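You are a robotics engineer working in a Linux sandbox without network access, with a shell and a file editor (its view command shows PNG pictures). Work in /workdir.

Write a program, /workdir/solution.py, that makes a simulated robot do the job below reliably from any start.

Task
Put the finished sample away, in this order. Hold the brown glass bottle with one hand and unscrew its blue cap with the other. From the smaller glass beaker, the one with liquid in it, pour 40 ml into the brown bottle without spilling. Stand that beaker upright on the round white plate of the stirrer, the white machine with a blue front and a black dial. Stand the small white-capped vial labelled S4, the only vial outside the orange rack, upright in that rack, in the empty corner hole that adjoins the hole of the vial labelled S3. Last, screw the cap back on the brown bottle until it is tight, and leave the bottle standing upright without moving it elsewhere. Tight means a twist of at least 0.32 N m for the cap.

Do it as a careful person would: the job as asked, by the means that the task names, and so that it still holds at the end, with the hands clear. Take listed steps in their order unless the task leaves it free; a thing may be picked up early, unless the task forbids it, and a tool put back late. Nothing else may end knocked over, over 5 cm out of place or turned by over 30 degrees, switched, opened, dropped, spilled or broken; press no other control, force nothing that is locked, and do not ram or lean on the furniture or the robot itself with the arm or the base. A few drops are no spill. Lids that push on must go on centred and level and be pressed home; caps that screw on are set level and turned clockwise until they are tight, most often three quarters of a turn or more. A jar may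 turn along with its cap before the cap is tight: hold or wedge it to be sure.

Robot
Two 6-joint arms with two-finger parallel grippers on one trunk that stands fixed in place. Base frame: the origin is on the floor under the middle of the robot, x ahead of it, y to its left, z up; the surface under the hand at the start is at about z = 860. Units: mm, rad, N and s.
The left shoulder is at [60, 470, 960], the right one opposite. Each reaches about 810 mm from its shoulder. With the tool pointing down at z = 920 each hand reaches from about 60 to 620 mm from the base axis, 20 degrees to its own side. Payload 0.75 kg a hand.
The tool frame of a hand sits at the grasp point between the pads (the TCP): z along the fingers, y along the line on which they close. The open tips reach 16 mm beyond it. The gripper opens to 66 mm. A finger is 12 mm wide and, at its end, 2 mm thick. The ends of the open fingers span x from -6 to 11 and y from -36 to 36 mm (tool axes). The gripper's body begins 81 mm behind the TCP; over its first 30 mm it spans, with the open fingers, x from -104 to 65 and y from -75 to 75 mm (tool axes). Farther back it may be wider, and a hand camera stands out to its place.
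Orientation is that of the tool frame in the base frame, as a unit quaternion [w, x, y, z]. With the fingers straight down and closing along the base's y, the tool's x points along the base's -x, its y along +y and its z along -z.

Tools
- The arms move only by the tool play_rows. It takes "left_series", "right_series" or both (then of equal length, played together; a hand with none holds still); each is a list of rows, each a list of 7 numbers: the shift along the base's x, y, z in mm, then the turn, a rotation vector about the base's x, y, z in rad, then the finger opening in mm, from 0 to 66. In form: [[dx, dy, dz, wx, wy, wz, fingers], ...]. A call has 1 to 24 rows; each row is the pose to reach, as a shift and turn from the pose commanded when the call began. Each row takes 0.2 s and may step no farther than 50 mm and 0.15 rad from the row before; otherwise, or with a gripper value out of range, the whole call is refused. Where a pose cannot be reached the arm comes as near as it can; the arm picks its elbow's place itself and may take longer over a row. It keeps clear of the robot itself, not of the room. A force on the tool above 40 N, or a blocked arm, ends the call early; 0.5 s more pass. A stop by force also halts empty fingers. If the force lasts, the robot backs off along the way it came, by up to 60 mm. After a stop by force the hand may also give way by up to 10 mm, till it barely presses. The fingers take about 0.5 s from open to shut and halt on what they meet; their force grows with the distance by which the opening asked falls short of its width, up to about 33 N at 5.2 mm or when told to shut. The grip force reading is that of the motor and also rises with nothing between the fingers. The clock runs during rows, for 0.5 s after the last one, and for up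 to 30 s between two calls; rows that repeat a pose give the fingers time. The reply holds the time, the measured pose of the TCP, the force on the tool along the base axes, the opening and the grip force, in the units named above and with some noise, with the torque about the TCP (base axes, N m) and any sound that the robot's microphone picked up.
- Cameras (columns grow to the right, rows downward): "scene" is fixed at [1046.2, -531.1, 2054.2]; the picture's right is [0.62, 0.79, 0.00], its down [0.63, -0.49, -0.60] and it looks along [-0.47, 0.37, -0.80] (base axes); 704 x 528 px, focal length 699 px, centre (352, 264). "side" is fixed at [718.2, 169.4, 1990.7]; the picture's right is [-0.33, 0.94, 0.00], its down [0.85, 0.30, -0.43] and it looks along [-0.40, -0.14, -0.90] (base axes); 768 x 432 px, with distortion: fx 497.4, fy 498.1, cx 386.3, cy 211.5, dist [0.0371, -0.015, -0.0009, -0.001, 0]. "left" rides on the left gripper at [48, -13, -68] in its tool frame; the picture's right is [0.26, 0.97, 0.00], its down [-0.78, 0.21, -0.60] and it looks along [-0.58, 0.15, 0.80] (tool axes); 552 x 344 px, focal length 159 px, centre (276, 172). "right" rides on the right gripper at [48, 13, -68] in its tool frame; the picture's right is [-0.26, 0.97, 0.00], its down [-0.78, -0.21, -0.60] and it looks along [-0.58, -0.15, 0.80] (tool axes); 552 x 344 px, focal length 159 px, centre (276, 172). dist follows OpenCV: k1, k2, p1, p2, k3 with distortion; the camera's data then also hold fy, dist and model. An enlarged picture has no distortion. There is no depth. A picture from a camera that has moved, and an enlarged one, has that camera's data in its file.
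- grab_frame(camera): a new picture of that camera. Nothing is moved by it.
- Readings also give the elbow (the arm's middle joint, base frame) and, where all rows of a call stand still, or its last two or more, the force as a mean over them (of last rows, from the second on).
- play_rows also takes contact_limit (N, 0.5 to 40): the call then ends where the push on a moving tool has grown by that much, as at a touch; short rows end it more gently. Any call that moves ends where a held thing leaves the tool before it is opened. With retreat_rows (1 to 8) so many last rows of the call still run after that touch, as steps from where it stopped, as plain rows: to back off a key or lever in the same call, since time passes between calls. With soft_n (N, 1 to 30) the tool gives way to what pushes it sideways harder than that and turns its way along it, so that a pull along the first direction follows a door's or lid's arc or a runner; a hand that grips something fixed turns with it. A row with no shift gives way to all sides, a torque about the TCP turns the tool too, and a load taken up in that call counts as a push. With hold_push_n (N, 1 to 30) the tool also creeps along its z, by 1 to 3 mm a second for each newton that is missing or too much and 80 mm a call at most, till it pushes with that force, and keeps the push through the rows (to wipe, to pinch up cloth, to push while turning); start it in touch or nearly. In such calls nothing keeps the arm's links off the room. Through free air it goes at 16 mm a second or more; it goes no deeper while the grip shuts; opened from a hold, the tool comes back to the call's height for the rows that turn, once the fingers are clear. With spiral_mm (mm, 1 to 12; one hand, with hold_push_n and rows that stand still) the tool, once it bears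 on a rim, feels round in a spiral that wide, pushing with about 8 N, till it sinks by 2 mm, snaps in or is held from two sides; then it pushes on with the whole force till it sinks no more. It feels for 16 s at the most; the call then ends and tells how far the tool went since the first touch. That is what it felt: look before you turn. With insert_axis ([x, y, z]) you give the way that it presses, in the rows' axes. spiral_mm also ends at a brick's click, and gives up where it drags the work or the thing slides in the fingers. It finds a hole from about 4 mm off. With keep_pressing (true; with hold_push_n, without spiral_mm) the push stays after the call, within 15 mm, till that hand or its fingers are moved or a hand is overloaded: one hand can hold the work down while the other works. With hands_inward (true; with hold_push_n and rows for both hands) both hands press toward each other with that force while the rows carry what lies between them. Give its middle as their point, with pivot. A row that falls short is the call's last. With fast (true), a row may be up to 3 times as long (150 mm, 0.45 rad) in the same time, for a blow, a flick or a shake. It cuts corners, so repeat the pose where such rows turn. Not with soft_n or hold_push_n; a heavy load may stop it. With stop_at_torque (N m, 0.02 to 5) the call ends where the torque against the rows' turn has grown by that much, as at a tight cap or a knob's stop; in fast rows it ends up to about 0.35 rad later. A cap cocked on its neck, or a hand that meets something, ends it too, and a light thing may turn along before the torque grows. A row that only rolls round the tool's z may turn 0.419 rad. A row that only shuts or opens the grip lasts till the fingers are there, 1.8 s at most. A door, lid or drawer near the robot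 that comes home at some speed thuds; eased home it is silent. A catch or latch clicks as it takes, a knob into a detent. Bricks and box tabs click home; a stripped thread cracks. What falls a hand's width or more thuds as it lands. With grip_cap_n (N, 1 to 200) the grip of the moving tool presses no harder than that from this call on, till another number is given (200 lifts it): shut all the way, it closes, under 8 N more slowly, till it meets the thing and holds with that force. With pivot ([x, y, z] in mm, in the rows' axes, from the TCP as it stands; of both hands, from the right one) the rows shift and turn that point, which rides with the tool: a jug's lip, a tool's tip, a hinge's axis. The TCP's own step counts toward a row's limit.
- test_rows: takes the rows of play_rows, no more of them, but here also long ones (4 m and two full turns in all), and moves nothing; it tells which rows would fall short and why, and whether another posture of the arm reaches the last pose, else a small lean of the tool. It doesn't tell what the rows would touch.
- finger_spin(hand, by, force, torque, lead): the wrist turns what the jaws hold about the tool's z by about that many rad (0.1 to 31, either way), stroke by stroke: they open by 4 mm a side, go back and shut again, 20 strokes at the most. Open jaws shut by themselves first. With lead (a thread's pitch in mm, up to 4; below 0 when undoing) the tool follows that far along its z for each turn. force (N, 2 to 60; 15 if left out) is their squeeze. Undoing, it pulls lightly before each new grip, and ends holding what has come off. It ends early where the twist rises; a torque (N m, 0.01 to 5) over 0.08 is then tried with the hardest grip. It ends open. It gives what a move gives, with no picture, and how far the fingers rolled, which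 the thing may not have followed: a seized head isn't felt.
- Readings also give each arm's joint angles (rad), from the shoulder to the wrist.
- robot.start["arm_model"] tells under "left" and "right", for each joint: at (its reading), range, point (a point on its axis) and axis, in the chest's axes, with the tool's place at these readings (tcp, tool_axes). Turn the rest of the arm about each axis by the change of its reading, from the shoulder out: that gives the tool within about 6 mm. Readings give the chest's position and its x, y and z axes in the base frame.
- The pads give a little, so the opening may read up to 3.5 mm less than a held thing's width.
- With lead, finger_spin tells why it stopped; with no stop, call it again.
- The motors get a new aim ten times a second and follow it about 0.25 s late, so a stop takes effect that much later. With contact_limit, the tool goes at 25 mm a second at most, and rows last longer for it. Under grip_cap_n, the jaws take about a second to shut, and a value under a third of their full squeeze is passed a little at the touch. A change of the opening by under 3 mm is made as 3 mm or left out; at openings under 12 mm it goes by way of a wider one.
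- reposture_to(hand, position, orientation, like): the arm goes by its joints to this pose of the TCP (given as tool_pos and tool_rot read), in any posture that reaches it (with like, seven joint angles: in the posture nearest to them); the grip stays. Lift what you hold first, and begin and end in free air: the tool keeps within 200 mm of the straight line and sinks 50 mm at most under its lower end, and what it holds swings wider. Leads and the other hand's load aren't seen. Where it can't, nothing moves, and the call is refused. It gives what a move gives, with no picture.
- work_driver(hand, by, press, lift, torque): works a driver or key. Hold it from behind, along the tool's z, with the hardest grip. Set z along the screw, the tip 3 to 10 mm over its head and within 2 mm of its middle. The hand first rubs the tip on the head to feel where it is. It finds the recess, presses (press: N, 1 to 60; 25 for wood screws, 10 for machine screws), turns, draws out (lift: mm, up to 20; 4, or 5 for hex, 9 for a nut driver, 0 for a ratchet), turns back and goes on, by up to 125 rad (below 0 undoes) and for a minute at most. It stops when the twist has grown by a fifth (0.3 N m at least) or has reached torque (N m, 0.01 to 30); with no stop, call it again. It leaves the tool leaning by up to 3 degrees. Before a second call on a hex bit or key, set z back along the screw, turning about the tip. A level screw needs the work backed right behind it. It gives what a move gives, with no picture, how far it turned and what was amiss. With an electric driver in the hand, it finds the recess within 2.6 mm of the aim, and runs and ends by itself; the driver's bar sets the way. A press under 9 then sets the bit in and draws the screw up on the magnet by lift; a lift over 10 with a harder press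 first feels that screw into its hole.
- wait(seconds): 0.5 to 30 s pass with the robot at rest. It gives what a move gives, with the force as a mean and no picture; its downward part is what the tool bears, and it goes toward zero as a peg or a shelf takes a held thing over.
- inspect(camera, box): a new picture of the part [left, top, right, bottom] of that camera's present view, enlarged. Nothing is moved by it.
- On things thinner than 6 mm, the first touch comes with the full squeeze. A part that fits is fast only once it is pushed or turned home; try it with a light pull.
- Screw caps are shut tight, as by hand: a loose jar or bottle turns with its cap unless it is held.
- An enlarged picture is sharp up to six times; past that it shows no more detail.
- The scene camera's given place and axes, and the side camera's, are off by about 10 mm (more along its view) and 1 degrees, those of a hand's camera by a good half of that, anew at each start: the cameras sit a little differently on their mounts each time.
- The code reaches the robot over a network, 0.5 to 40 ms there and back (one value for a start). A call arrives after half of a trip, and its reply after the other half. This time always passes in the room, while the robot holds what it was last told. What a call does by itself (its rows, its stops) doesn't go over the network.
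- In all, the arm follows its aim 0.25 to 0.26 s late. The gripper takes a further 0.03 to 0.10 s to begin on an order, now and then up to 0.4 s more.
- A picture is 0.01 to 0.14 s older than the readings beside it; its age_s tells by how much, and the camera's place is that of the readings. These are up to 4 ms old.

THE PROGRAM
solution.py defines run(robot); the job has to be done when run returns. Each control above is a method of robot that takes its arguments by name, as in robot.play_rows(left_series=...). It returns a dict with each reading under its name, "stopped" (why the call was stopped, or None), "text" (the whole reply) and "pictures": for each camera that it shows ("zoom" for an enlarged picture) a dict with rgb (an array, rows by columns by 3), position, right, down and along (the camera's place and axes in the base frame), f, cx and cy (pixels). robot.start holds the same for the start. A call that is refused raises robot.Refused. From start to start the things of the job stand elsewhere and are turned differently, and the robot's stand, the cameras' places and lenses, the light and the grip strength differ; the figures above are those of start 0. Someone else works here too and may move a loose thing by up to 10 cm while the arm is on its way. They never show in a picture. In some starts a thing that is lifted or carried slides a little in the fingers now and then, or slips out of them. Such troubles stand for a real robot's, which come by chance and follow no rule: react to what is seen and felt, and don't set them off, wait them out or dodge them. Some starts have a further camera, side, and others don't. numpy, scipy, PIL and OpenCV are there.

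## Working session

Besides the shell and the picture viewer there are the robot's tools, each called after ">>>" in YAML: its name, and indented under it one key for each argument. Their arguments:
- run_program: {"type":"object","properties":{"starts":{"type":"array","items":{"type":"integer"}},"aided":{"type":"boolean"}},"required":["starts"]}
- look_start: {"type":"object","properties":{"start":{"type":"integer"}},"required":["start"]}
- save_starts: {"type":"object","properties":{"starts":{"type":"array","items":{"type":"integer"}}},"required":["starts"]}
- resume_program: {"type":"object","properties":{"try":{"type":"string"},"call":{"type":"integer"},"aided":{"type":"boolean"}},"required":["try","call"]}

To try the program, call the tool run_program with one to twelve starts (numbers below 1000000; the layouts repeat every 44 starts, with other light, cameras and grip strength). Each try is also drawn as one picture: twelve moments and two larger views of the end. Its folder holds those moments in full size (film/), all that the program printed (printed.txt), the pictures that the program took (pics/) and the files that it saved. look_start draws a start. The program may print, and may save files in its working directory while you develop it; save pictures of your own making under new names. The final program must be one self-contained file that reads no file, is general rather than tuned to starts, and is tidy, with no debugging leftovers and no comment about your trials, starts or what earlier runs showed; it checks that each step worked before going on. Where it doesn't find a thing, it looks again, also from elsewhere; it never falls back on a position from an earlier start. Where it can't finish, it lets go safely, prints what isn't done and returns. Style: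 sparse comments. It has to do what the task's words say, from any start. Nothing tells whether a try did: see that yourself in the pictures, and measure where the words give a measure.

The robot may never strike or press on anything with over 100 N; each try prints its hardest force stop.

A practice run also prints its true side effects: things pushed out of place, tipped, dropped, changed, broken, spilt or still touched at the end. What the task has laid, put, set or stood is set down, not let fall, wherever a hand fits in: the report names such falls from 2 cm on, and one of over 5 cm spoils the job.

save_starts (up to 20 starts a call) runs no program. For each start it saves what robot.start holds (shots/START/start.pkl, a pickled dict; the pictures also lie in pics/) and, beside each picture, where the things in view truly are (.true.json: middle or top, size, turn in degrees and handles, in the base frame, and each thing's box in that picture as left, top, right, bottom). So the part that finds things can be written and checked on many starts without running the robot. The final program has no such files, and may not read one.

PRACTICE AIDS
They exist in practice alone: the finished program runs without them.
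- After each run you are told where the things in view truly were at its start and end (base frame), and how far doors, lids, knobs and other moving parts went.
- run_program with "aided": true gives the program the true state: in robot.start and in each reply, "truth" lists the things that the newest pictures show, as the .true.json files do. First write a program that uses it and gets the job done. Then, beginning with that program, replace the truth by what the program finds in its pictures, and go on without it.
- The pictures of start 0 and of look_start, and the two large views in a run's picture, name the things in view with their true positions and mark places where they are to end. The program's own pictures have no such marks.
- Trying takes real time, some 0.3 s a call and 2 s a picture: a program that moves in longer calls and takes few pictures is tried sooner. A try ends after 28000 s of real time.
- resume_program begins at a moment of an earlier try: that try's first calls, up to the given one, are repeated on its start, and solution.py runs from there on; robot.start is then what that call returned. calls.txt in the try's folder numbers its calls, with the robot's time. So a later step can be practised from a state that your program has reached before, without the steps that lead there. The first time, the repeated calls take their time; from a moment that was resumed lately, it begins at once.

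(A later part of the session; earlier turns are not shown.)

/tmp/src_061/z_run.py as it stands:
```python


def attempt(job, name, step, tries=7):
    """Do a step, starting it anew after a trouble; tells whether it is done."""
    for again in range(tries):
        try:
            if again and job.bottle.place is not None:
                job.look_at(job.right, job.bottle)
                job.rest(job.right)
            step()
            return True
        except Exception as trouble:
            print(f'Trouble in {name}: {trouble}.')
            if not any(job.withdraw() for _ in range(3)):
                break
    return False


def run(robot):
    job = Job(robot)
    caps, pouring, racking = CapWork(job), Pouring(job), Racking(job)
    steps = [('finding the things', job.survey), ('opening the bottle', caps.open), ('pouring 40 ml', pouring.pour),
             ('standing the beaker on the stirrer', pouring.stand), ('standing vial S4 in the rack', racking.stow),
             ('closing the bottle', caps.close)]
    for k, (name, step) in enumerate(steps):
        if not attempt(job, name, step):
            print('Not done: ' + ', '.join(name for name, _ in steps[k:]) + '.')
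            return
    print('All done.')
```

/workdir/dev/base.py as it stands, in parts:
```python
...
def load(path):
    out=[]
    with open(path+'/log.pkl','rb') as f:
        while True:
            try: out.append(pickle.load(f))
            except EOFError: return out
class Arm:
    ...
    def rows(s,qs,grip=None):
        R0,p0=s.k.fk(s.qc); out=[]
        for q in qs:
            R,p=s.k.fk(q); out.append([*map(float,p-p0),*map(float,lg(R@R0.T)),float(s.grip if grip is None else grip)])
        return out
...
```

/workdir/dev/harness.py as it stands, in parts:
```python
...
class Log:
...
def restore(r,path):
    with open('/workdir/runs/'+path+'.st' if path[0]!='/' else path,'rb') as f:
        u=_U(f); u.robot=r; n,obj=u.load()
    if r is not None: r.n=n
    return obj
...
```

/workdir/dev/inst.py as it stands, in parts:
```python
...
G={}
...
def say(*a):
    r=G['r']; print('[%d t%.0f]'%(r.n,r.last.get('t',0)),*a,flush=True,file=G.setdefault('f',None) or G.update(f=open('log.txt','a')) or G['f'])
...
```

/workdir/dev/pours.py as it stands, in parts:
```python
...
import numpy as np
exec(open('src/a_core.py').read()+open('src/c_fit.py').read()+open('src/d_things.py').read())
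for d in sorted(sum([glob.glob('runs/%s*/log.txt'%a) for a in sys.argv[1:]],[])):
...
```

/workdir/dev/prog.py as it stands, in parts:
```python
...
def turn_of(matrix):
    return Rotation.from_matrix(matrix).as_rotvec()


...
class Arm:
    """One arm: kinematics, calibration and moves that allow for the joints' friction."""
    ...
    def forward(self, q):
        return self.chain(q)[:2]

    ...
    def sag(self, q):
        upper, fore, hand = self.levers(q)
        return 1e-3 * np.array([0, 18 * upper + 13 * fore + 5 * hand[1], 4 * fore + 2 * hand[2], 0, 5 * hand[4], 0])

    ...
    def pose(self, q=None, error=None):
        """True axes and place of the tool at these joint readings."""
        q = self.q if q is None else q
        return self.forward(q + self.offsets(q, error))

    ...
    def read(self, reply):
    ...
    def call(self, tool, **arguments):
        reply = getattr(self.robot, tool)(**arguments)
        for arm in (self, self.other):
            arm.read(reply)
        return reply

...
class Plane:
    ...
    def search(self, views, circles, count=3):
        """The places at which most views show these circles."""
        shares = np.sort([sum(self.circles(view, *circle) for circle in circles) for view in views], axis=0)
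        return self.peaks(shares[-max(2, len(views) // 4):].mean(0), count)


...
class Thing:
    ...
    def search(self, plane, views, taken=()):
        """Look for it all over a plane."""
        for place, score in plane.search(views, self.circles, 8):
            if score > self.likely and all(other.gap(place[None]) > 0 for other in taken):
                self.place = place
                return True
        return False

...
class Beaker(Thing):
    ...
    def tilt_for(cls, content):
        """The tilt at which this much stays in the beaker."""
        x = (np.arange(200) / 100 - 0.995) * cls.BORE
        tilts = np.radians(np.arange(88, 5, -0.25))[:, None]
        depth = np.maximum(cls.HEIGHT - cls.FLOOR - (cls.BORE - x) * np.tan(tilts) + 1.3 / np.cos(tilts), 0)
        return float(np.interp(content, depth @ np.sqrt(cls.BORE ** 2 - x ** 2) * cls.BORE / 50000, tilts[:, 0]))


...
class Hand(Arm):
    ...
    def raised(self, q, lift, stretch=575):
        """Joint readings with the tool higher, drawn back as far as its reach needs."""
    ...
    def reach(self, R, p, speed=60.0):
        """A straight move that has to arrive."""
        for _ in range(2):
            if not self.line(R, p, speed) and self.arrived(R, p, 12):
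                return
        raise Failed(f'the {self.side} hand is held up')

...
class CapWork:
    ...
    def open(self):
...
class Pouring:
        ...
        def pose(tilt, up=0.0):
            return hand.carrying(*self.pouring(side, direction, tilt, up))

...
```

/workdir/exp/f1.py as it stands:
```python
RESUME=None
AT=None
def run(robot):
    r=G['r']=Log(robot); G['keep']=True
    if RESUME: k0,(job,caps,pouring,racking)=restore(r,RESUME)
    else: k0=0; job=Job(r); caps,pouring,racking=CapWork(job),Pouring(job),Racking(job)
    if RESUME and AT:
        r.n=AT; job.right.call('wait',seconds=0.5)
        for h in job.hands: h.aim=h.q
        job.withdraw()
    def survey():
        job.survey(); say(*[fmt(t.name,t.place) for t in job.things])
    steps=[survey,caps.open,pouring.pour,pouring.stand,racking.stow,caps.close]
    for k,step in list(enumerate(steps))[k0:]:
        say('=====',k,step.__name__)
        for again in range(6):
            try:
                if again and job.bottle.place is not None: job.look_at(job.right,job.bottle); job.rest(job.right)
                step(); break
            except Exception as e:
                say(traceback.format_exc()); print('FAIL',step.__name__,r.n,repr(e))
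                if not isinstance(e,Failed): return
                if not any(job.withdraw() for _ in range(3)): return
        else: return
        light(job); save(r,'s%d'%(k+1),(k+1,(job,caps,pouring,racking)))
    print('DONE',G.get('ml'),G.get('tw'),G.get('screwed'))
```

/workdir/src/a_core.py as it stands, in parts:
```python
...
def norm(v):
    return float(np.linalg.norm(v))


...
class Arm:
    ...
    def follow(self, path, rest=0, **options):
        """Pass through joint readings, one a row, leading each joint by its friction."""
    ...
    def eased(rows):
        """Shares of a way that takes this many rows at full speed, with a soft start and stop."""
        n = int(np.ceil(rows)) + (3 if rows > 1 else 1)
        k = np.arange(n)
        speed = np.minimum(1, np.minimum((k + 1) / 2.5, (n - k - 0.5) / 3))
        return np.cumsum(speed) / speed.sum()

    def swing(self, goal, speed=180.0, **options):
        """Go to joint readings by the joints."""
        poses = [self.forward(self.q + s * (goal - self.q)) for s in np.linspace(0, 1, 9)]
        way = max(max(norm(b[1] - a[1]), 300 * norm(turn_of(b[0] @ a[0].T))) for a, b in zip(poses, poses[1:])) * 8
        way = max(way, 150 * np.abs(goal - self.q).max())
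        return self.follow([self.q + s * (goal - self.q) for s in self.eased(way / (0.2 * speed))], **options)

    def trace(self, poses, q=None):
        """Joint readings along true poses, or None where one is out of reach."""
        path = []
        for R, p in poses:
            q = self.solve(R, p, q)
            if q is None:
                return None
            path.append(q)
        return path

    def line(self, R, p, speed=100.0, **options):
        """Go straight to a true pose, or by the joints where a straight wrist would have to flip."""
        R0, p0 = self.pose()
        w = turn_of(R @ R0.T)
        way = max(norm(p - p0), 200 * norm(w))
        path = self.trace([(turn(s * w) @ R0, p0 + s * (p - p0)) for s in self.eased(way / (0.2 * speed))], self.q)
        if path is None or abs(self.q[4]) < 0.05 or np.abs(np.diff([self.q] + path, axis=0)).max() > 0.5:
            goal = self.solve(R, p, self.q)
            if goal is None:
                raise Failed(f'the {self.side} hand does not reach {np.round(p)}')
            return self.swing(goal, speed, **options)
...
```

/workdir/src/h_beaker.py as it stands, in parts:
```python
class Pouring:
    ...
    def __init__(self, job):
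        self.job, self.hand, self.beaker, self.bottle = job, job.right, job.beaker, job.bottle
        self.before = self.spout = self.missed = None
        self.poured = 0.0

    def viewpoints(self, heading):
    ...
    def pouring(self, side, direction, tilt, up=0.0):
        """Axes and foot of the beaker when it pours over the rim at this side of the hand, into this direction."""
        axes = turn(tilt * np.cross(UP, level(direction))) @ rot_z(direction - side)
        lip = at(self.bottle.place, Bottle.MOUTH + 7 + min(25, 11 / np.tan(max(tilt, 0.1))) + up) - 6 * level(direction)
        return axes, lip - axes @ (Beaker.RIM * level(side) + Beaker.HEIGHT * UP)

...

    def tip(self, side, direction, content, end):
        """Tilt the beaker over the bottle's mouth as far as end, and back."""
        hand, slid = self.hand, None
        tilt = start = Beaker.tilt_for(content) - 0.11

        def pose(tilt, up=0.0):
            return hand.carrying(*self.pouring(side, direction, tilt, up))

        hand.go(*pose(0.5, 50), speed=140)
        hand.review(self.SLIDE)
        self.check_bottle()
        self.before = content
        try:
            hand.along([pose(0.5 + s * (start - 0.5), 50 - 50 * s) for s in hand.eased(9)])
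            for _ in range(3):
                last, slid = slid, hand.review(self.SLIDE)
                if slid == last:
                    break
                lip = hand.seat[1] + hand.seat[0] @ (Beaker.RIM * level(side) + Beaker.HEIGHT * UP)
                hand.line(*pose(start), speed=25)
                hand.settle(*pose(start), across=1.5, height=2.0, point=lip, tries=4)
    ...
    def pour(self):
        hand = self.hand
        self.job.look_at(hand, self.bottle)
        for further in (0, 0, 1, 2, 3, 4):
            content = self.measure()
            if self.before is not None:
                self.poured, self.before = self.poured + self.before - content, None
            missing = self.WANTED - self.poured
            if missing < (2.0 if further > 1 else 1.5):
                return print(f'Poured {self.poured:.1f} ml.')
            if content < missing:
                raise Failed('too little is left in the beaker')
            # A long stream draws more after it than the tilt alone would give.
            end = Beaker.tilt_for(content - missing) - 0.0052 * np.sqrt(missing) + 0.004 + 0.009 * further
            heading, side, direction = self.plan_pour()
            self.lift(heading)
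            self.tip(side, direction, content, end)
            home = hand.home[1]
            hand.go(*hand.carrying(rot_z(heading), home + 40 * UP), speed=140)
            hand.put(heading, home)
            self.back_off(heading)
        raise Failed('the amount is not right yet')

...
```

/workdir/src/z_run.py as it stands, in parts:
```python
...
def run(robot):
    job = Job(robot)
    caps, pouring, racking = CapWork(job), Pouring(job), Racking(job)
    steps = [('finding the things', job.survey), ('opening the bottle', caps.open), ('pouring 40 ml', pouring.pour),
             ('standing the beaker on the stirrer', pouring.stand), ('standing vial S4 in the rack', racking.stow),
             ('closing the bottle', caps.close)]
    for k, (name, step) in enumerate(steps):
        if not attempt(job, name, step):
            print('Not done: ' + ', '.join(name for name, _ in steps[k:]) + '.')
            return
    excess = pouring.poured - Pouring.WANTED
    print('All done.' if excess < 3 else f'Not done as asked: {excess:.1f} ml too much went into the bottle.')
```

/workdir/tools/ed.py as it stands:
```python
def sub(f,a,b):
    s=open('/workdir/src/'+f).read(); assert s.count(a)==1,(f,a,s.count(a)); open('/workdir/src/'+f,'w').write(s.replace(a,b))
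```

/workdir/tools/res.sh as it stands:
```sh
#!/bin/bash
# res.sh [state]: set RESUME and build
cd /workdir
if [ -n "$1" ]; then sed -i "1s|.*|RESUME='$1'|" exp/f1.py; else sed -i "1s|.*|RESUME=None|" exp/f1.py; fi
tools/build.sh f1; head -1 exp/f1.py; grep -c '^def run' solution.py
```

```bash
cd /workdir/dev && cat > sing.py <<'E'
import pickle,glob,sys,re
import numpy as np
for d in sorted(sum([glob.glob('/workdir/runs/%s*/log.pkl'%a) for a in sys.argv[1:]],[])):
    f=open(d,'rb'); out=[]; near=0
    while True:
        try: e=pickle.load(f)
        except Exception: break
        o=e['out']; t=o.get('text','') or ''
        m=re.search(r'(left|right) hand out of reach.*?\(row (\d+): ([^)]*)\)',t)
        if m:
            s=m.group(1); q=np.array(o[s+'_joint angles'])[[0,1,3,4,5,6]]; rows=e['kw'].get(s+'_series') or []
            out.append('%d %s r%s/%d q3 %.2f q4 %.2f w%.0f z%.0f %s'%(e['n'],s[0],m.group(2),len(rows),q[3],q[4],o[s+'_grip_width'],o[s+'_tool_pos'][2]-860,'' if 'posture' in m.group(3) else m.group(3)[:30]))
    if out: print(d.split('/')[3],' | '.join(out))
E
python3 sing.py 05 06 2>&1 | cut -c1-420 | tail -40; ls -d ../runs/05*/log.pkl ../runs/06*/log.pkl | wc -l
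```

```text
050_start33 150 r r2/9 q3 -0.19 q4 0.02 w52 z111  | 151 r r2/9 q3 -0.17 q4 0.00 w52 z110  | 154 r r2/6 q3 -0.16 q4 0.00 w52 z117 
052_start28 142 r r4/6 q3 0.09 q4 -0.00 w51 z128 
053_start28 325 r r15/23 q3 -1.22 q4 0.03 w66 z337  | 328 r r8/20 q3 -1.76 q4 -0.01 w66 z346  | 377 r r8/20 q3 -1.73 q4 -0.02 w66 z347 
055_start37 20 r r15/23 q3 -1.15 q4 0.03 w66 z340  | 21 r r2/10 q3 -1.13 q4 0.01 w66 z339  | 47 l r7/21 q3 -1.69 q4 -0.01 w66 z341  | 324 r r15/23 q3 -0.92 q4 0.03 w66 z340  | 325 r r2/11 q3 -0.91 q4 0.00 w66 z339 
055_start38 19 r r15/23 q3 -1.09 q4 0.03 w66 z339  | 20 r r2/10 q3 -1.08 q4 0.01 w66 z339 
055_start39 423 r r1/3 q3 -0.14 q4 1.52 w56 z140 
055_start41 46 l r7/21 q3 -1.83 q4 -0.02 w66 z343 
055_start72 283 r r13/19 q3 -0.63 q4 0.03 w50 z126  | 299 r r7/23 q3 -1.57 q4 -0.01 w66 z156 
056_start10 46 l r7/21 q3 -1.75 q4 -0.01 w66 z342 
056_start24 22 r r15/23 q3 -1.22 q4 0.03 w66 z336 
056_start29 21 r r7/21 q3 -1.72 q4 -0.02 w66 z346  | 45 l r7/21 q3 -1.85 q4 -0.03 w66 z330 
056_start37 45 l r7/21 q3 -1.77 q4 -0.02 w66 z342  | 416 r r1/3 q3 0.00 q4 1.55 w56 z140 
057_start176 346 r r7/21 q3 -1.84 q4 -0.02 w66 z345 
057_start178 42 l r6/20 q3 0.87 q4 -0.00 w66 z282  | 45 l r16/23 q3 -1.67 q4 0.02 w66 z331 
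057_start180 435 r r1/3 q3 -0.17 q4 1.51 w56 z144 
057_start181 40 l r7/13 q3 0.37 q4 0.02 w66 z282 
057_start182 311 r r4/9 q3 0.00 q4 -0.01 w51 z117 
057_start183 41 l r6/20 q3 1.09 q4 0.00 w66 z278  | 44 l r15/23 q3 -1.25 q4 0.03 w66 z338 
057_start184 127 l r5/18 q3 -0.09 q4 -0.01 w66 z248  | 242 r r16/23 q3 -1.70 q4 0.01 w66 z324  | 509 r r7/21 q3 -1.79 q4 -0.02 w66 z339 
057_start185 42 l r16/23 q3 -1.32 q4 0.01 w66 z332  | 45 l r7/21 q3 -1.84 q4 -0.02 w66 z342 
059_start176 340 r r10/17 q3 -1.57 q4 -0.01 w51 z247  | 540 l r5/20 q3 0.01 q4 -0.01 w66 z248 
060_start188 43 l r15/23 q3 -1.19 q4 0.02 w66 z336  | 44 l r2/10 q3 -1.19 q4 0.00 w66 z335 
060_start191 24 r r7/21 q3 -1.77 q4 -0.01 w66 z337 
060_start194 24 r r7/21 q3 -1.80 q4 -0.02 w66 z334 
060_start196 46 l r7/21 q3 -1.96 q4 -0.03 w66 z346  | 47 l r2/18 q3 -2.00 q4 -0.01 w66 z350 
060_start197 23 r r7/21 q3 -1.77 q4 -0.01 w66 z339  | 151 r r2/7 q3 0.09 q4 0.01 w66 z124  | 203 r r2/7 q3 0.04 q4 0.01 w66 z123  | 482 l r5/18 q3 0.10 q4 -0.01 w66 z249 
060_start198 46 l r7/21 q3 -1.67 q4 -0.02 w66 z344  | 213 r r5/6 q3 0.39 q4 0.01 w50 z101 
061_start200 22 r r7/21 q3 -1.74 q4 -0.02 w66 z338 
061_start201 392 r r1/3 q3 -0.00 q4 1.40 w56 z140 
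061_start203 21 r r15/23 q3 -1.31 q4 0.02 w66 z336  | 45 l r16/23 q3 -1.30 q4 0.02 w66 z333 
061_start204 198 r r12/24 q3 -1.96 q4 -0.02 w66 z312  | 427 l r5/20 q3 -0.08 q4 -0.01 w66 z248 
061_start205 46 l r7/21 q3 -1.52 q4 -0.01 w66 z339  | 539 l r5/18 q3 0.12 q4 -0.01 w66 z245 
061_start234 145 r r6/17 q3 -0.25 q4 -0.01 w66 z237  | 276 r r2/6 q3 0.62 q4 -0.01 w66 z105 
061_start238 22 r r7/21 q3 -1.73 q4 -0.01 w66 z347 
063_start207 21 r r15/23 q3 -1.15 q4 0.03 w66 z338  | 22 r r2/10 q3 -1.15 q4 -0.00 w66 z336  | 178 r r2/7 q3 -0.10 q4 0.00 w50 z130  | 210 r r2/9 q3 0.75 q4 -0.01 w66 z59  | 211 r r2/10 q3 0.77 q4 -0.01 w66 z63  | 214 r r1/13 q3 0.78 q4 -0.01 w66 z62 
063_start208 214 r r1/6 q3 0.17 q4 -0.01 w66 z100  | 215 r r2/6 q3 0.18 q4 -0.01 w66 z100  | 218 r r1/6 q3 0.19 q4 -0.00 w66 z101 
063_start213 23 r r7/21 q3 -1.71 q4 -0.01 w66 z341  | 236 r r4/9 q3 0.09 q4 -0.00 w50 z117  | 409 r r1/3 q3 -0.00 q4 1.53 w56 z140 
063_start214 515 l r5/16 q3 0.06 q4 -0.01 w66 z226 
063_start215 174 r r4/6 q3 0.04 q4 -0.01 w51 z92  | 439 r r1/3 q3 -0.13 q4 1.48 w56 z140 
063_start218 43 l r16/23 q3 -1.34 q4 0.01 w66 z331  | 525 l r5/17 q3 -0.13 q4 -0.01 w66 z240 
73
```

```bash
cd /workdir && cat tools/build.sh && grep -n "def restore" -A22 exp/*.py tools/*.py 2>/dev/null | cut -c1-190 | head -40; ls exp; ls runs/063_start207/*.st
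```

```text
#!/bin/bash
# build.sh [exp]: with an experiment file -> dev build; without -> final build
cd /workdir
cat src/[a-y]_*.py dev/harness.py > dev/prog.py
if [ -n "$1" ]; then cat dev/prog.py dev/inst.py exp/$1.py > solution.py; else cat src/[a-z]_*.py > solution.py; fi
python3 -m py_compile solution.py
d1.py
e1.py
e10.py
e11.py
e12.py
e2.py
e3.py
e4.py
e5.py
e6.py
e7.py
e8.py
e9.py
f1.bak
f1.py
final_a.py.txt
final_b.py.txt
g1.py
h1.py
head.py
n1.py
n2.py
p1.py
p1t.py
s1.py
t1.py
v1.py
v2.py
v3.py
v4.py
v4t.py
w1.py
w2.py
runs/063_start207/s1.st
runs/063_start207/s2.st
runs/063_start207/s3.st
runs/063_start207/s4.st
runs/063_start207/s5.st
runs/063_start207/s6.st
```

```bash
cd /workdir && cat dev/harness.py | cut -c1-200; cat > exp/q1.py <<'E'
def run(robot):
    r=G['r']=Log(robot); G['keep']=True
    k0,(job,caps,pouring,racking)=restore(r,'063_start207/s2')
    h=job.right; h.call('wait',seconds=0.5); h.aim=h.q+h.sag(h.q); job.left.aim=job.left.q
    print('q',np.round(h.q,3))
    def rows_of(aims):
        last=h.q+h.lag; R0,p0=h.forward(last-h.sag(last)); rows=[]
        for a in aims:
            R,p=h.forward(a-h.sag(a)); rows.append([float(v) for v in (*(p-p0),*turn_of(R@R0.T),66)])
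        return rows
    def test(name,aims):
        o=robot.test_rows(right_series=rows_of(aims)); print(name,'->',' '.join(l for l in o['text'].split('\n') if not l.startswith(('left_','right_','chest','t:')))[:260])
    q=h.q+h.lag
    for d in (0.03,0.05,0.08,0.12,-0.03,-0.05,-0.08,-0.12):
        test('bend %.2f'%d,[q+[0,0,0,0,d,0]])
    goal=h.raised(h.q,32,596); print('goal',np.round(goal,3))
    for n in (1,2,3,5,13):
        test('swing %d'%n,[q+s*(goal-h.q) for s in np.arange(1,n+1)/n])
    R,p=h.forward(goal)
    w=Rotation.from_matrix(R).as_quat()[[3,0,1,2]]
    like=np.zeros(7); like[h.JOINTS]=goal*h.sign
    t0=h.reply['t']
    o=h.call('reposture_to',hand='right',position=[float(v) for v in p],orientation=[float(v) for v in w],like=[float(v) for v in like])
    print('took',o['t']-t0,'q',np.round(h.q,3),'miss',np.round(h.forward(h.q)[1]-p,1)); print(o['text'][:900])
E
tools/build.sh q1
```

```text
import pickle, os, time, sys
np.set_printoptions(precision=1,suppress=True,linewidth=200)
class Log:
    def __init__(s,robot):
        s.r=robot; s.start=robot.start; s.Refused=robot.Refused; s.n=0; s.last=robot.start; s.truth={}
        s.add('start',{},robot.start)
    def add(s,n,kw,o):
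        o2=dict(o); o2['pictures']={c:{k:v for k,v in p.items() if k!='rgb'} for c,p in o.get('pictures',{}).items()}
        for t in o.get('truth',[])[::-1]: s.truth[t['name']]=t
        s.vial=s.truth.get('sample vial')
        with open('log.pkl','ab') as f: pickle.dump(dict(call=n,kw=kw,out=o2,n=s.n),f)
    def __getattr__(s,n):
        if n.startswith('__'): raise AttributeError(n)
        def f(**kw):
            o=getattr(s.r,n)(**kw); s.n+=1; s.add(n,kw,o)
            if 'left_tool_pos' in o: s.last=o
            return o
        return f
class _P(pickle.Pickler):
    def persistent_id(s,o):
        if isinstance(o,Log): return 'robot'
        if isinstance(o,Edge):
            for k,e in enumerate(Bottle.BODY+Bottle.NECK):
                if o is e: return 'edg:%d'%k
        if isinstance(o,(type,type(save))) and o.__name__ in globals() and globals()[o.__name__] is o and o.__module__==__name__: return 'cls:'+o.__name__
class _U(pickle.Unpickler):
    def persistent_load(s,i): return s.robot if i=='robot' else (Bottle.BODY+Bottle.NECK)[int(i[4:])] if i[:3]=='edg' else globals()[i[4:]]
def save(r,name,obj):
    with open(name+'.st','wb') as f: _P(f).dump((r.n,obj))
def restore(r,path):
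    with open('/workdir/runs/'+path+'.st' if path[0]!='/' else path,'rb') as f:
        u=_U(f); u.robot=r; n,obj=u.load()
    if r is not None: r.n=n
    return obj
def keep(name,view):
    with open(name+'.vw','wb') as f: _P(f).dump((0,view))
def shot(name,view): cv2.imwrite(name+'.png',view.rgb[...,::-1]); keep(name,view)
def tr(r,*names):
    r.grab_frame(camera='scene')
    return ' '.join('%s %s y%d t%d'%(n[:6],[int(x) for x in r.truth[n]['centre']],r.truth[n]['yaw'],r.truth[n]['tilt']) for n in names)
def ft(a): return np.r_[a.reply[a.side+'_ft_force']],'T%+.2f'%a.reply[a.side+'_ft_torque'][2]
def extra(o): return [l for l in o['text'].split('\n') if not l.startswith(('left_','right_','chest','t:')) and 'joints allow' not in l]
```

>>> resume_program:
  try: "063_start207"
  call: 211
  aided: true

```text
start 207: the program ran to its end; ended at 422 s after 15 calls; force stops 0; side effects: none; picture: runs/065_start207/film.png
truly, at the start (base frame, mm): lab bottle middle [471.0, -73.0, 928.0], turned -95.0 degrees; small beaker middle [437.0, -286.0, 896.0], turned 69.0 degrees; stirrer plate top [700.0, -220.0, 930.0], turned -90.0 degrees; sample vial middle [400.0, 0.0, 888.0], turned -90.0 degrees; vial rack back third hole top [583.0, 34.0, 864.0], turned -87.0 degrees; cap middle [471.0, -73.0, 989.0], turned -95.0 degrees; fluorescence detector zero key middle [601.0, 540.0, 992.0], slid to -0.0 (shut 0.0, open 1.0); fluorescence detector ex key middle [600.0, 560.0, 999.0], slid to -0.0 (shut 0.0, open 1.0); fluorescence detector digit three key middle [600.0, 577.0, 999.0], slid to -0.0 (shut 0.0, open 1.0); fluorescence detector em key middle [600.0, 560.0, 984.0], slid to -0.0 (shut 0.0, open 1.0); fluorescence detector digit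 six key middle [600.0, 577.0, 984.0], slid to -0.0 (shut 0.0, open 1.0); fluorescence detector ce key middle [600.0, 560.0, 968.0], slid to -0.0 (shut 0.0, open 1.0); fluorescence detector read key middle [601.0, 540.0, 961.0], slid to -0.0 (shut 0.0, open 1.0); fluorescence detector digit nine key middle [600.0, 577.0, 968.0], slid to -0.0 (shut 0.0, open 1.0); vial cap middle [400.0, 0.0, 914.0], turned -90.0 degrees; fluorescence detector ok key middle [600.0, 568.0, 953.0], slid to -0.0 (shut 0.0, open 1.0)
truly, at the end (base frame, mm): lab bottle middle [472.0, -71.0, 928.0], turned -94.0 degrees; small beaker middle [440.0, -286.0, 896.0], turned 70.0 degrees; stirrer plate top [700.0, -220.0, 930.0], turned -90.0 degrees; sample vial middle [400.0, 0.0, 888.0], turned -90.0 degrees; vial rack back third hole top [583.0, 34.0, 864.0], turned -87.0 degrees; sponge middle [525.0, -350.0, 873.0]; cap middle [327.0, -161.0, 873.0], turned 3.0 degrees; medium beaker middle [535.0, -210.0, 907.0], turned -70.0 degrees; stirrer dial middle [586.0, -259.0, 894.0], turned to 0.0 degrees (shut 0.0, open 180.0); stir bar middle [538.0, -111.0, 864.0], turned -70.0 degrees; mixer cup middle [630.0, -430.0, 951.0], slid to -0.0 (shut 0.0, open 4.0); vortex mixer middle [630.0, -430.0, 899.0], turned -95.0 degrees; measuring cylinder middle [540.0, -540.0, 985.0], turned -90.0 degrees; vial cap middle [400.0, 0.0, 914.0], turned -90.0 degrees; magnetic stirrer middle [690.0, -220.0, 895.0], turned -88.0 degrees; pure water bottle middle [650.0, -95.0, 946.0], turned -90.0 degrees
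truly, parts that move: fluorescence detector zero key slides from 0 (shut) to 1 (open) mm: -0 at the start, -0 to -0 on the way, -0 at the end; fluorescence detector ex key slides from 0 (shut) to 1 (open) mm: -0 at the start, -0 to -0 on the way, -0 at the end; fluorescence detector digit three key slides from 0 (shut) to 1 (open) mm: -0 at the start, -0 to -0 on the way, -0 at the end; fluorescence detector em key slides from 0 (shut) to 1 (open) mm: -0 at the start, -0 to -0 on the way, -0 at the end; fluorescence detector digit six key slides from 0 (shut) to 1 (open) mm: -0 at the start, -0 to -0 on the way, -0 at the end; fluorescence detector ce key slides from 0 (shut) to 1 (open) mm: -0 at the start, -0 to -0 on the way, -0 at the end; fluorescence detector read key slides from 0 (shut) to 1 (open) mm: -0 at the start, -0 to -0 on the way, -0 at the end; fluorescence detector digit nine key slides from 0 (shut) to 1 (open) mm: -0 at the start, -0 to -0 on the way, -0 at the end
q [ 0.5 -0.2  2.5  0.8 -0.  -0.8]
bend 0.03 -> right hand would fall short: row 1 (row 1: the arm can't take that pose from this posture; short by 5.0 mm and 0.035 rad; another posture of the arm reaches the last pose)
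bend 0.05 -> right hand would fall short: row 1 (row 1: the arm can't take that pose from this posture; short by 9.0 mm and 0.052 rad; another posture of the arm reaches the last pose)
bend 0.08 -> every row is in reach
bend 0.12 -> every row is in reach
bend -0.03 -> every row is in reach
bend -0.05 -> every row is in reach
bend -0.08 -> every row is in reach
bend -0.12 -> every row is in reach
goal [ 0.5 -0.3  2.4  0.   0.1 -0. ]
swing 1 -> right hand would fall short: row 1 (row 1: the arm can't take that pose from this posture; short by 34.0 mm and 0.0 rad; another posture of the arm reaches the last pose)
swing 2 -> right hand would fall short: row 1, 2 (row 1: the arm can't take that pose from this posture; short by 20.0 mm and 0.035 rad; another posture of the arm reaches the last pose)
swing 3 -> right hand would fall short: row 1, 2, 3 (row 1: the arm can't take that pose from this posture; short by 14.0 mm and 0.017 rad; another posture of the arm reaches the last pose)
swing 5 -> right hand would fall short: row 1, 2 (row 1: the arm can't take that pose from this posture; short by 10.0 mm and 0.017 rad; another posture of the arm reaches the last pose)
swing 13 -> right hand would fall short: row 1, 2 (row 1: the arm can't take that pose from this posture; short by 5.0 mm and 0.0 rad; another posture of the arm reaches the last pose)
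took 2.0 q [ 0.5 -0.2  2.5  0.   0.1 -0.1] miss [ -3.6  -2.4 -14.6]
t: 422.4
left_tool_pos: [323.9, 430.6, 1162.3]
left_tool_rot: [0.216, 0.078, 0.973, -0.007]
left_ft_force: [0.9, -0.2, -0.1]
left_ft_torque: [-0.01, -0.01, 0.04]
left_grip_width: 66.0
left_gripper_force: 0.0
left_joint angles: [0.164, -0.536, 0.0, 1.784, -0.023, 1.459, 0.002]
left_elbow: [-41.1, 487.1, 1248.0]
right_tool_pos: [389.6, -307.9, 940.3]
right_tool_rot: [0.371, -0.216, 0.899, 0.086]
right_ft_force: [0.8, 0.3, -11.7]
right_ft_torque: [0.17, -0.36, -0.04]
right_grip_width: 65.6
right_gripper_force: 0.1
right_joint angles: [0.454, -0.23, 0.0, 2.461, 0.037, 0.129, -0.052]
right_elbow: [50.9, -475.0, 1266.1]
chest position: [-0.0, 0.1, 960.1]
chest axes: [[1.0, 0.0, 0.0], [0.0, 1.0, 0.0], [0.0, 0.0, 1.0]]
```

```bash
cd /workdir && cp -r src /tmp/src_final_b && PYTHONPATH=tools python3 - <<'E'
from ed import sub
sub('a_core.py','''        """Go to joint readings by the joints."""
        poses = [self.forward(self.q + s * (goal - self.q)) for s in np.linspace(0, 1, 9)]
        way = max(max(norm(b[1] - a[1]), 300 * norm(turn_of(b[0] @ a[0].T))) for a, b in zip(poses, poses[1:])) * 8
        way = max(way, 150 * np.abs(goal - self.q).max())
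        return self.follow([self.q + s * (goal - self.q) for s in self.eased(way / (0.2 * speed))], **options)
''','''        """Go to joint readings by the joints."""
        for again in range(2):
            if again:
                self.cross(goal)
            poses = [self.forward(self.q + s * (goal - self.q)) for s in np.linspace(0, 1, 9)]
            way = max(max(norm(b[1] - a[1]), 300 * norm(turn_of(b[0] @ a[0].T))) for a, b in zip(poses, poses[1:])) * 8
            way = max(way, 150 * np.abs(goal - self.q).max())
            stop = self.follow([self.q + s * (goal - self.q) for s in self.eased(way / (0.2 * speed))], **options)
            if stop or abs(self.q[4]) > 0.06 or 'out of reach' not in self.reply['text']:
                break
        return stop

    def cross(self, goal):
        """Rows may fall short at a straight wrist: take it past there, a little way towards the goal."""
        step = (goal - self.q) * 0.12 / max(abs(goal[4] - self.q[4]), 0.12)
        aim = self.q + step + np.clip(6 * step, -self.PLAY, self.PLAY)
        sent, like = aim - self.sag(aim), np.zeros(7)
        like[self.JOINTS] = sent * self.sign
        R, p = self.forward(sent)
        try:
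            self.call('reposture_to', hand=self.side, position=p.tolist(), like=like.tolist(),
                      orientation=np.roll(Rotation.from_matrix(R).as_quat(), 1).tolist())
            self.aim = aim
        except self.robot.Refused as refusal:
            print(f'The {self.side} arm keeps its posture: {refusal}')
''')
sub('h_beaker.py','''        self.before = self.spout = self.missed = None
        self.poured = 0.0
''','''        self.content = self.spout = self.missed = None
        self.poured, self.spilt, self.tipped = 0.0, 0.0, False
''')
sub('h_beaker.py','''    def tip(self, side, direction, content, end):''','''    def tip(self, side, direction, end):''')
sub('h_beaker.py','''Beaker.tilt_for(content) - 0.11''','''Beaker.tilt_for(self.content) - 0.11''')
sub('h_beaker.py','''        self.before = content
''','''        self.tipped = True
''')
sub('h_beaker.py','''            if self.before is not None:
                self.poured, self.before = self.poured + self.before - content, None
''','''            if self.tipped:
                self.poured += self.content - content
            elif self.content is not None and self.content - content > 3:
                self.spilt += self.content - content
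            self.content, self.tipped = content, False
''')
sub('h_beaker.py','''self.tip(side, direction, content, end)''','''self.tip(side, direction, end)''')
sub('z_run.py','''    print('All done.' if excess < 3 else f'Not done as asked: {excess:.1f} ml too much went into the bottle.')
''','''    if pouring.spilt:
        print(f'Not done as asked: about {pouring.spilt:.0f} ml was spilt.')
    elif excess > 3:
        print(f'Not done as asked: {excess:.1f} ml too much went into the bottle.')
    else:
        print('All done.')
''')
E
grep -n "before\b" src/*.py | head; grep -n "tip\|swing\|before" dev/inst.py | cut -c1-220; grep -n "swing(\|\.line(" src/*.py | cut -c1-170
```

```text
src/e_hand.py:223:        """Feel round on a rim; tells whether that ended before its time ran out."""
src/f_job.py:95:        """A pose from which a hand looks down at a thing from before it."""
src/f_job.py:145:                # The beaker is grasped from the side, which takes room before it.
69:watch(Pouring,'tip',lambda s,o,*a:fmt(*np.degrees(a[2:]),G.get('tilt',0.)))
src/a_core.py:305:    def swing(self, goal, speed=180.0, **options):
src/a_core.py:352:            return self.swing(goal, speed, **options)
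src/e_hand.py:134:                stop = self.swing(q, speed, rest=int(q is goal))
src/e_hand.py:152:            if not self.line(R, p, speed) and self.arrived(R, p, 12):
src/g_bottle.py:177:            hand.line(R, p + pull * UP, speed=25, rest=1)
src/g_bottle.py:180:        hand.line(R, hand.pose()[1] - 0.6 * pull * UP, speed=25)
src/h_beaker.py:126:                hand.line(*pose(start), speed=25)
```

```bash
cd /workdir && sed -i "69s/.*/watch(Pouring,'tip',lambda s,o,*a:fmt(0.,*np.degrees(a[2:]),G.get('tilt',0.)))/" dev/inst.py && grep -n "def watch" -A6 dev/inst.py | cut -c1-200 && cat >> dev/inst.py <<'E'
_cross=Arm.cross
def cross(s,goal):
    q0=s.q.copy(); p0=s.pose()[1]; t0=s.reply['t']; _cross(s,goal)
    f=lambda q:' '.join('%.2f'%x for x in q)
    say('cross',s.side,'w%.0f'%s.width,'took %.1f'%(s.reply['t']-t0),'from',f(q0),'to',f(s.q),'aim',f(s.aim),'goal',f(goal),'moved',s.pose()[1]-p0,s.reply['stopped'])
Arm.cross=cross
E
tools/res.sh; cd dev && python3 - <<'E'
from dbg import *
import pickle
from scipy.spatial.transform import Rotation
k0,(job,*_)=restore(None,'063_start207/s2')
f=open('/workdir/runs/063_start207/log.pkl','rb'); worst={}
while True:
    try: e=pickle.load(f)
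    except EOFError: break
    o=e['out']
    if 'left_tool_pos' in o:
        for h in job.hands:
            h.read(o); R,p=h.forward(h.q); w=np.array(o[h.side+'_tool_rot'])
            a=norm(turn_of(R@Rotation.from_quat(np.roll(w,-1)).as_matrix().T)); worst[h.side]=max(worst.get(h.side,0),a)
print(worst)
E
```

```text
46:def watch(cls,name,after):
47-    f=getattr(cls,name)
48-    def g(self,*a,**k):
49-        out=f(self,*a,**k); m=after(self,out,*a); m and say(cls.__name__+'.'+name,m); return out
50-    setattr(cls,name,g)
51-def fmt(*a): return ' '.join('%.2f'%x if isinstance(x,(float,np.floating)) else str(x) for x in a)
52-def light(job):
RESUME=None
1
{'left': 0.0037709682681336715, 'right': 0.0051036902424238}
```

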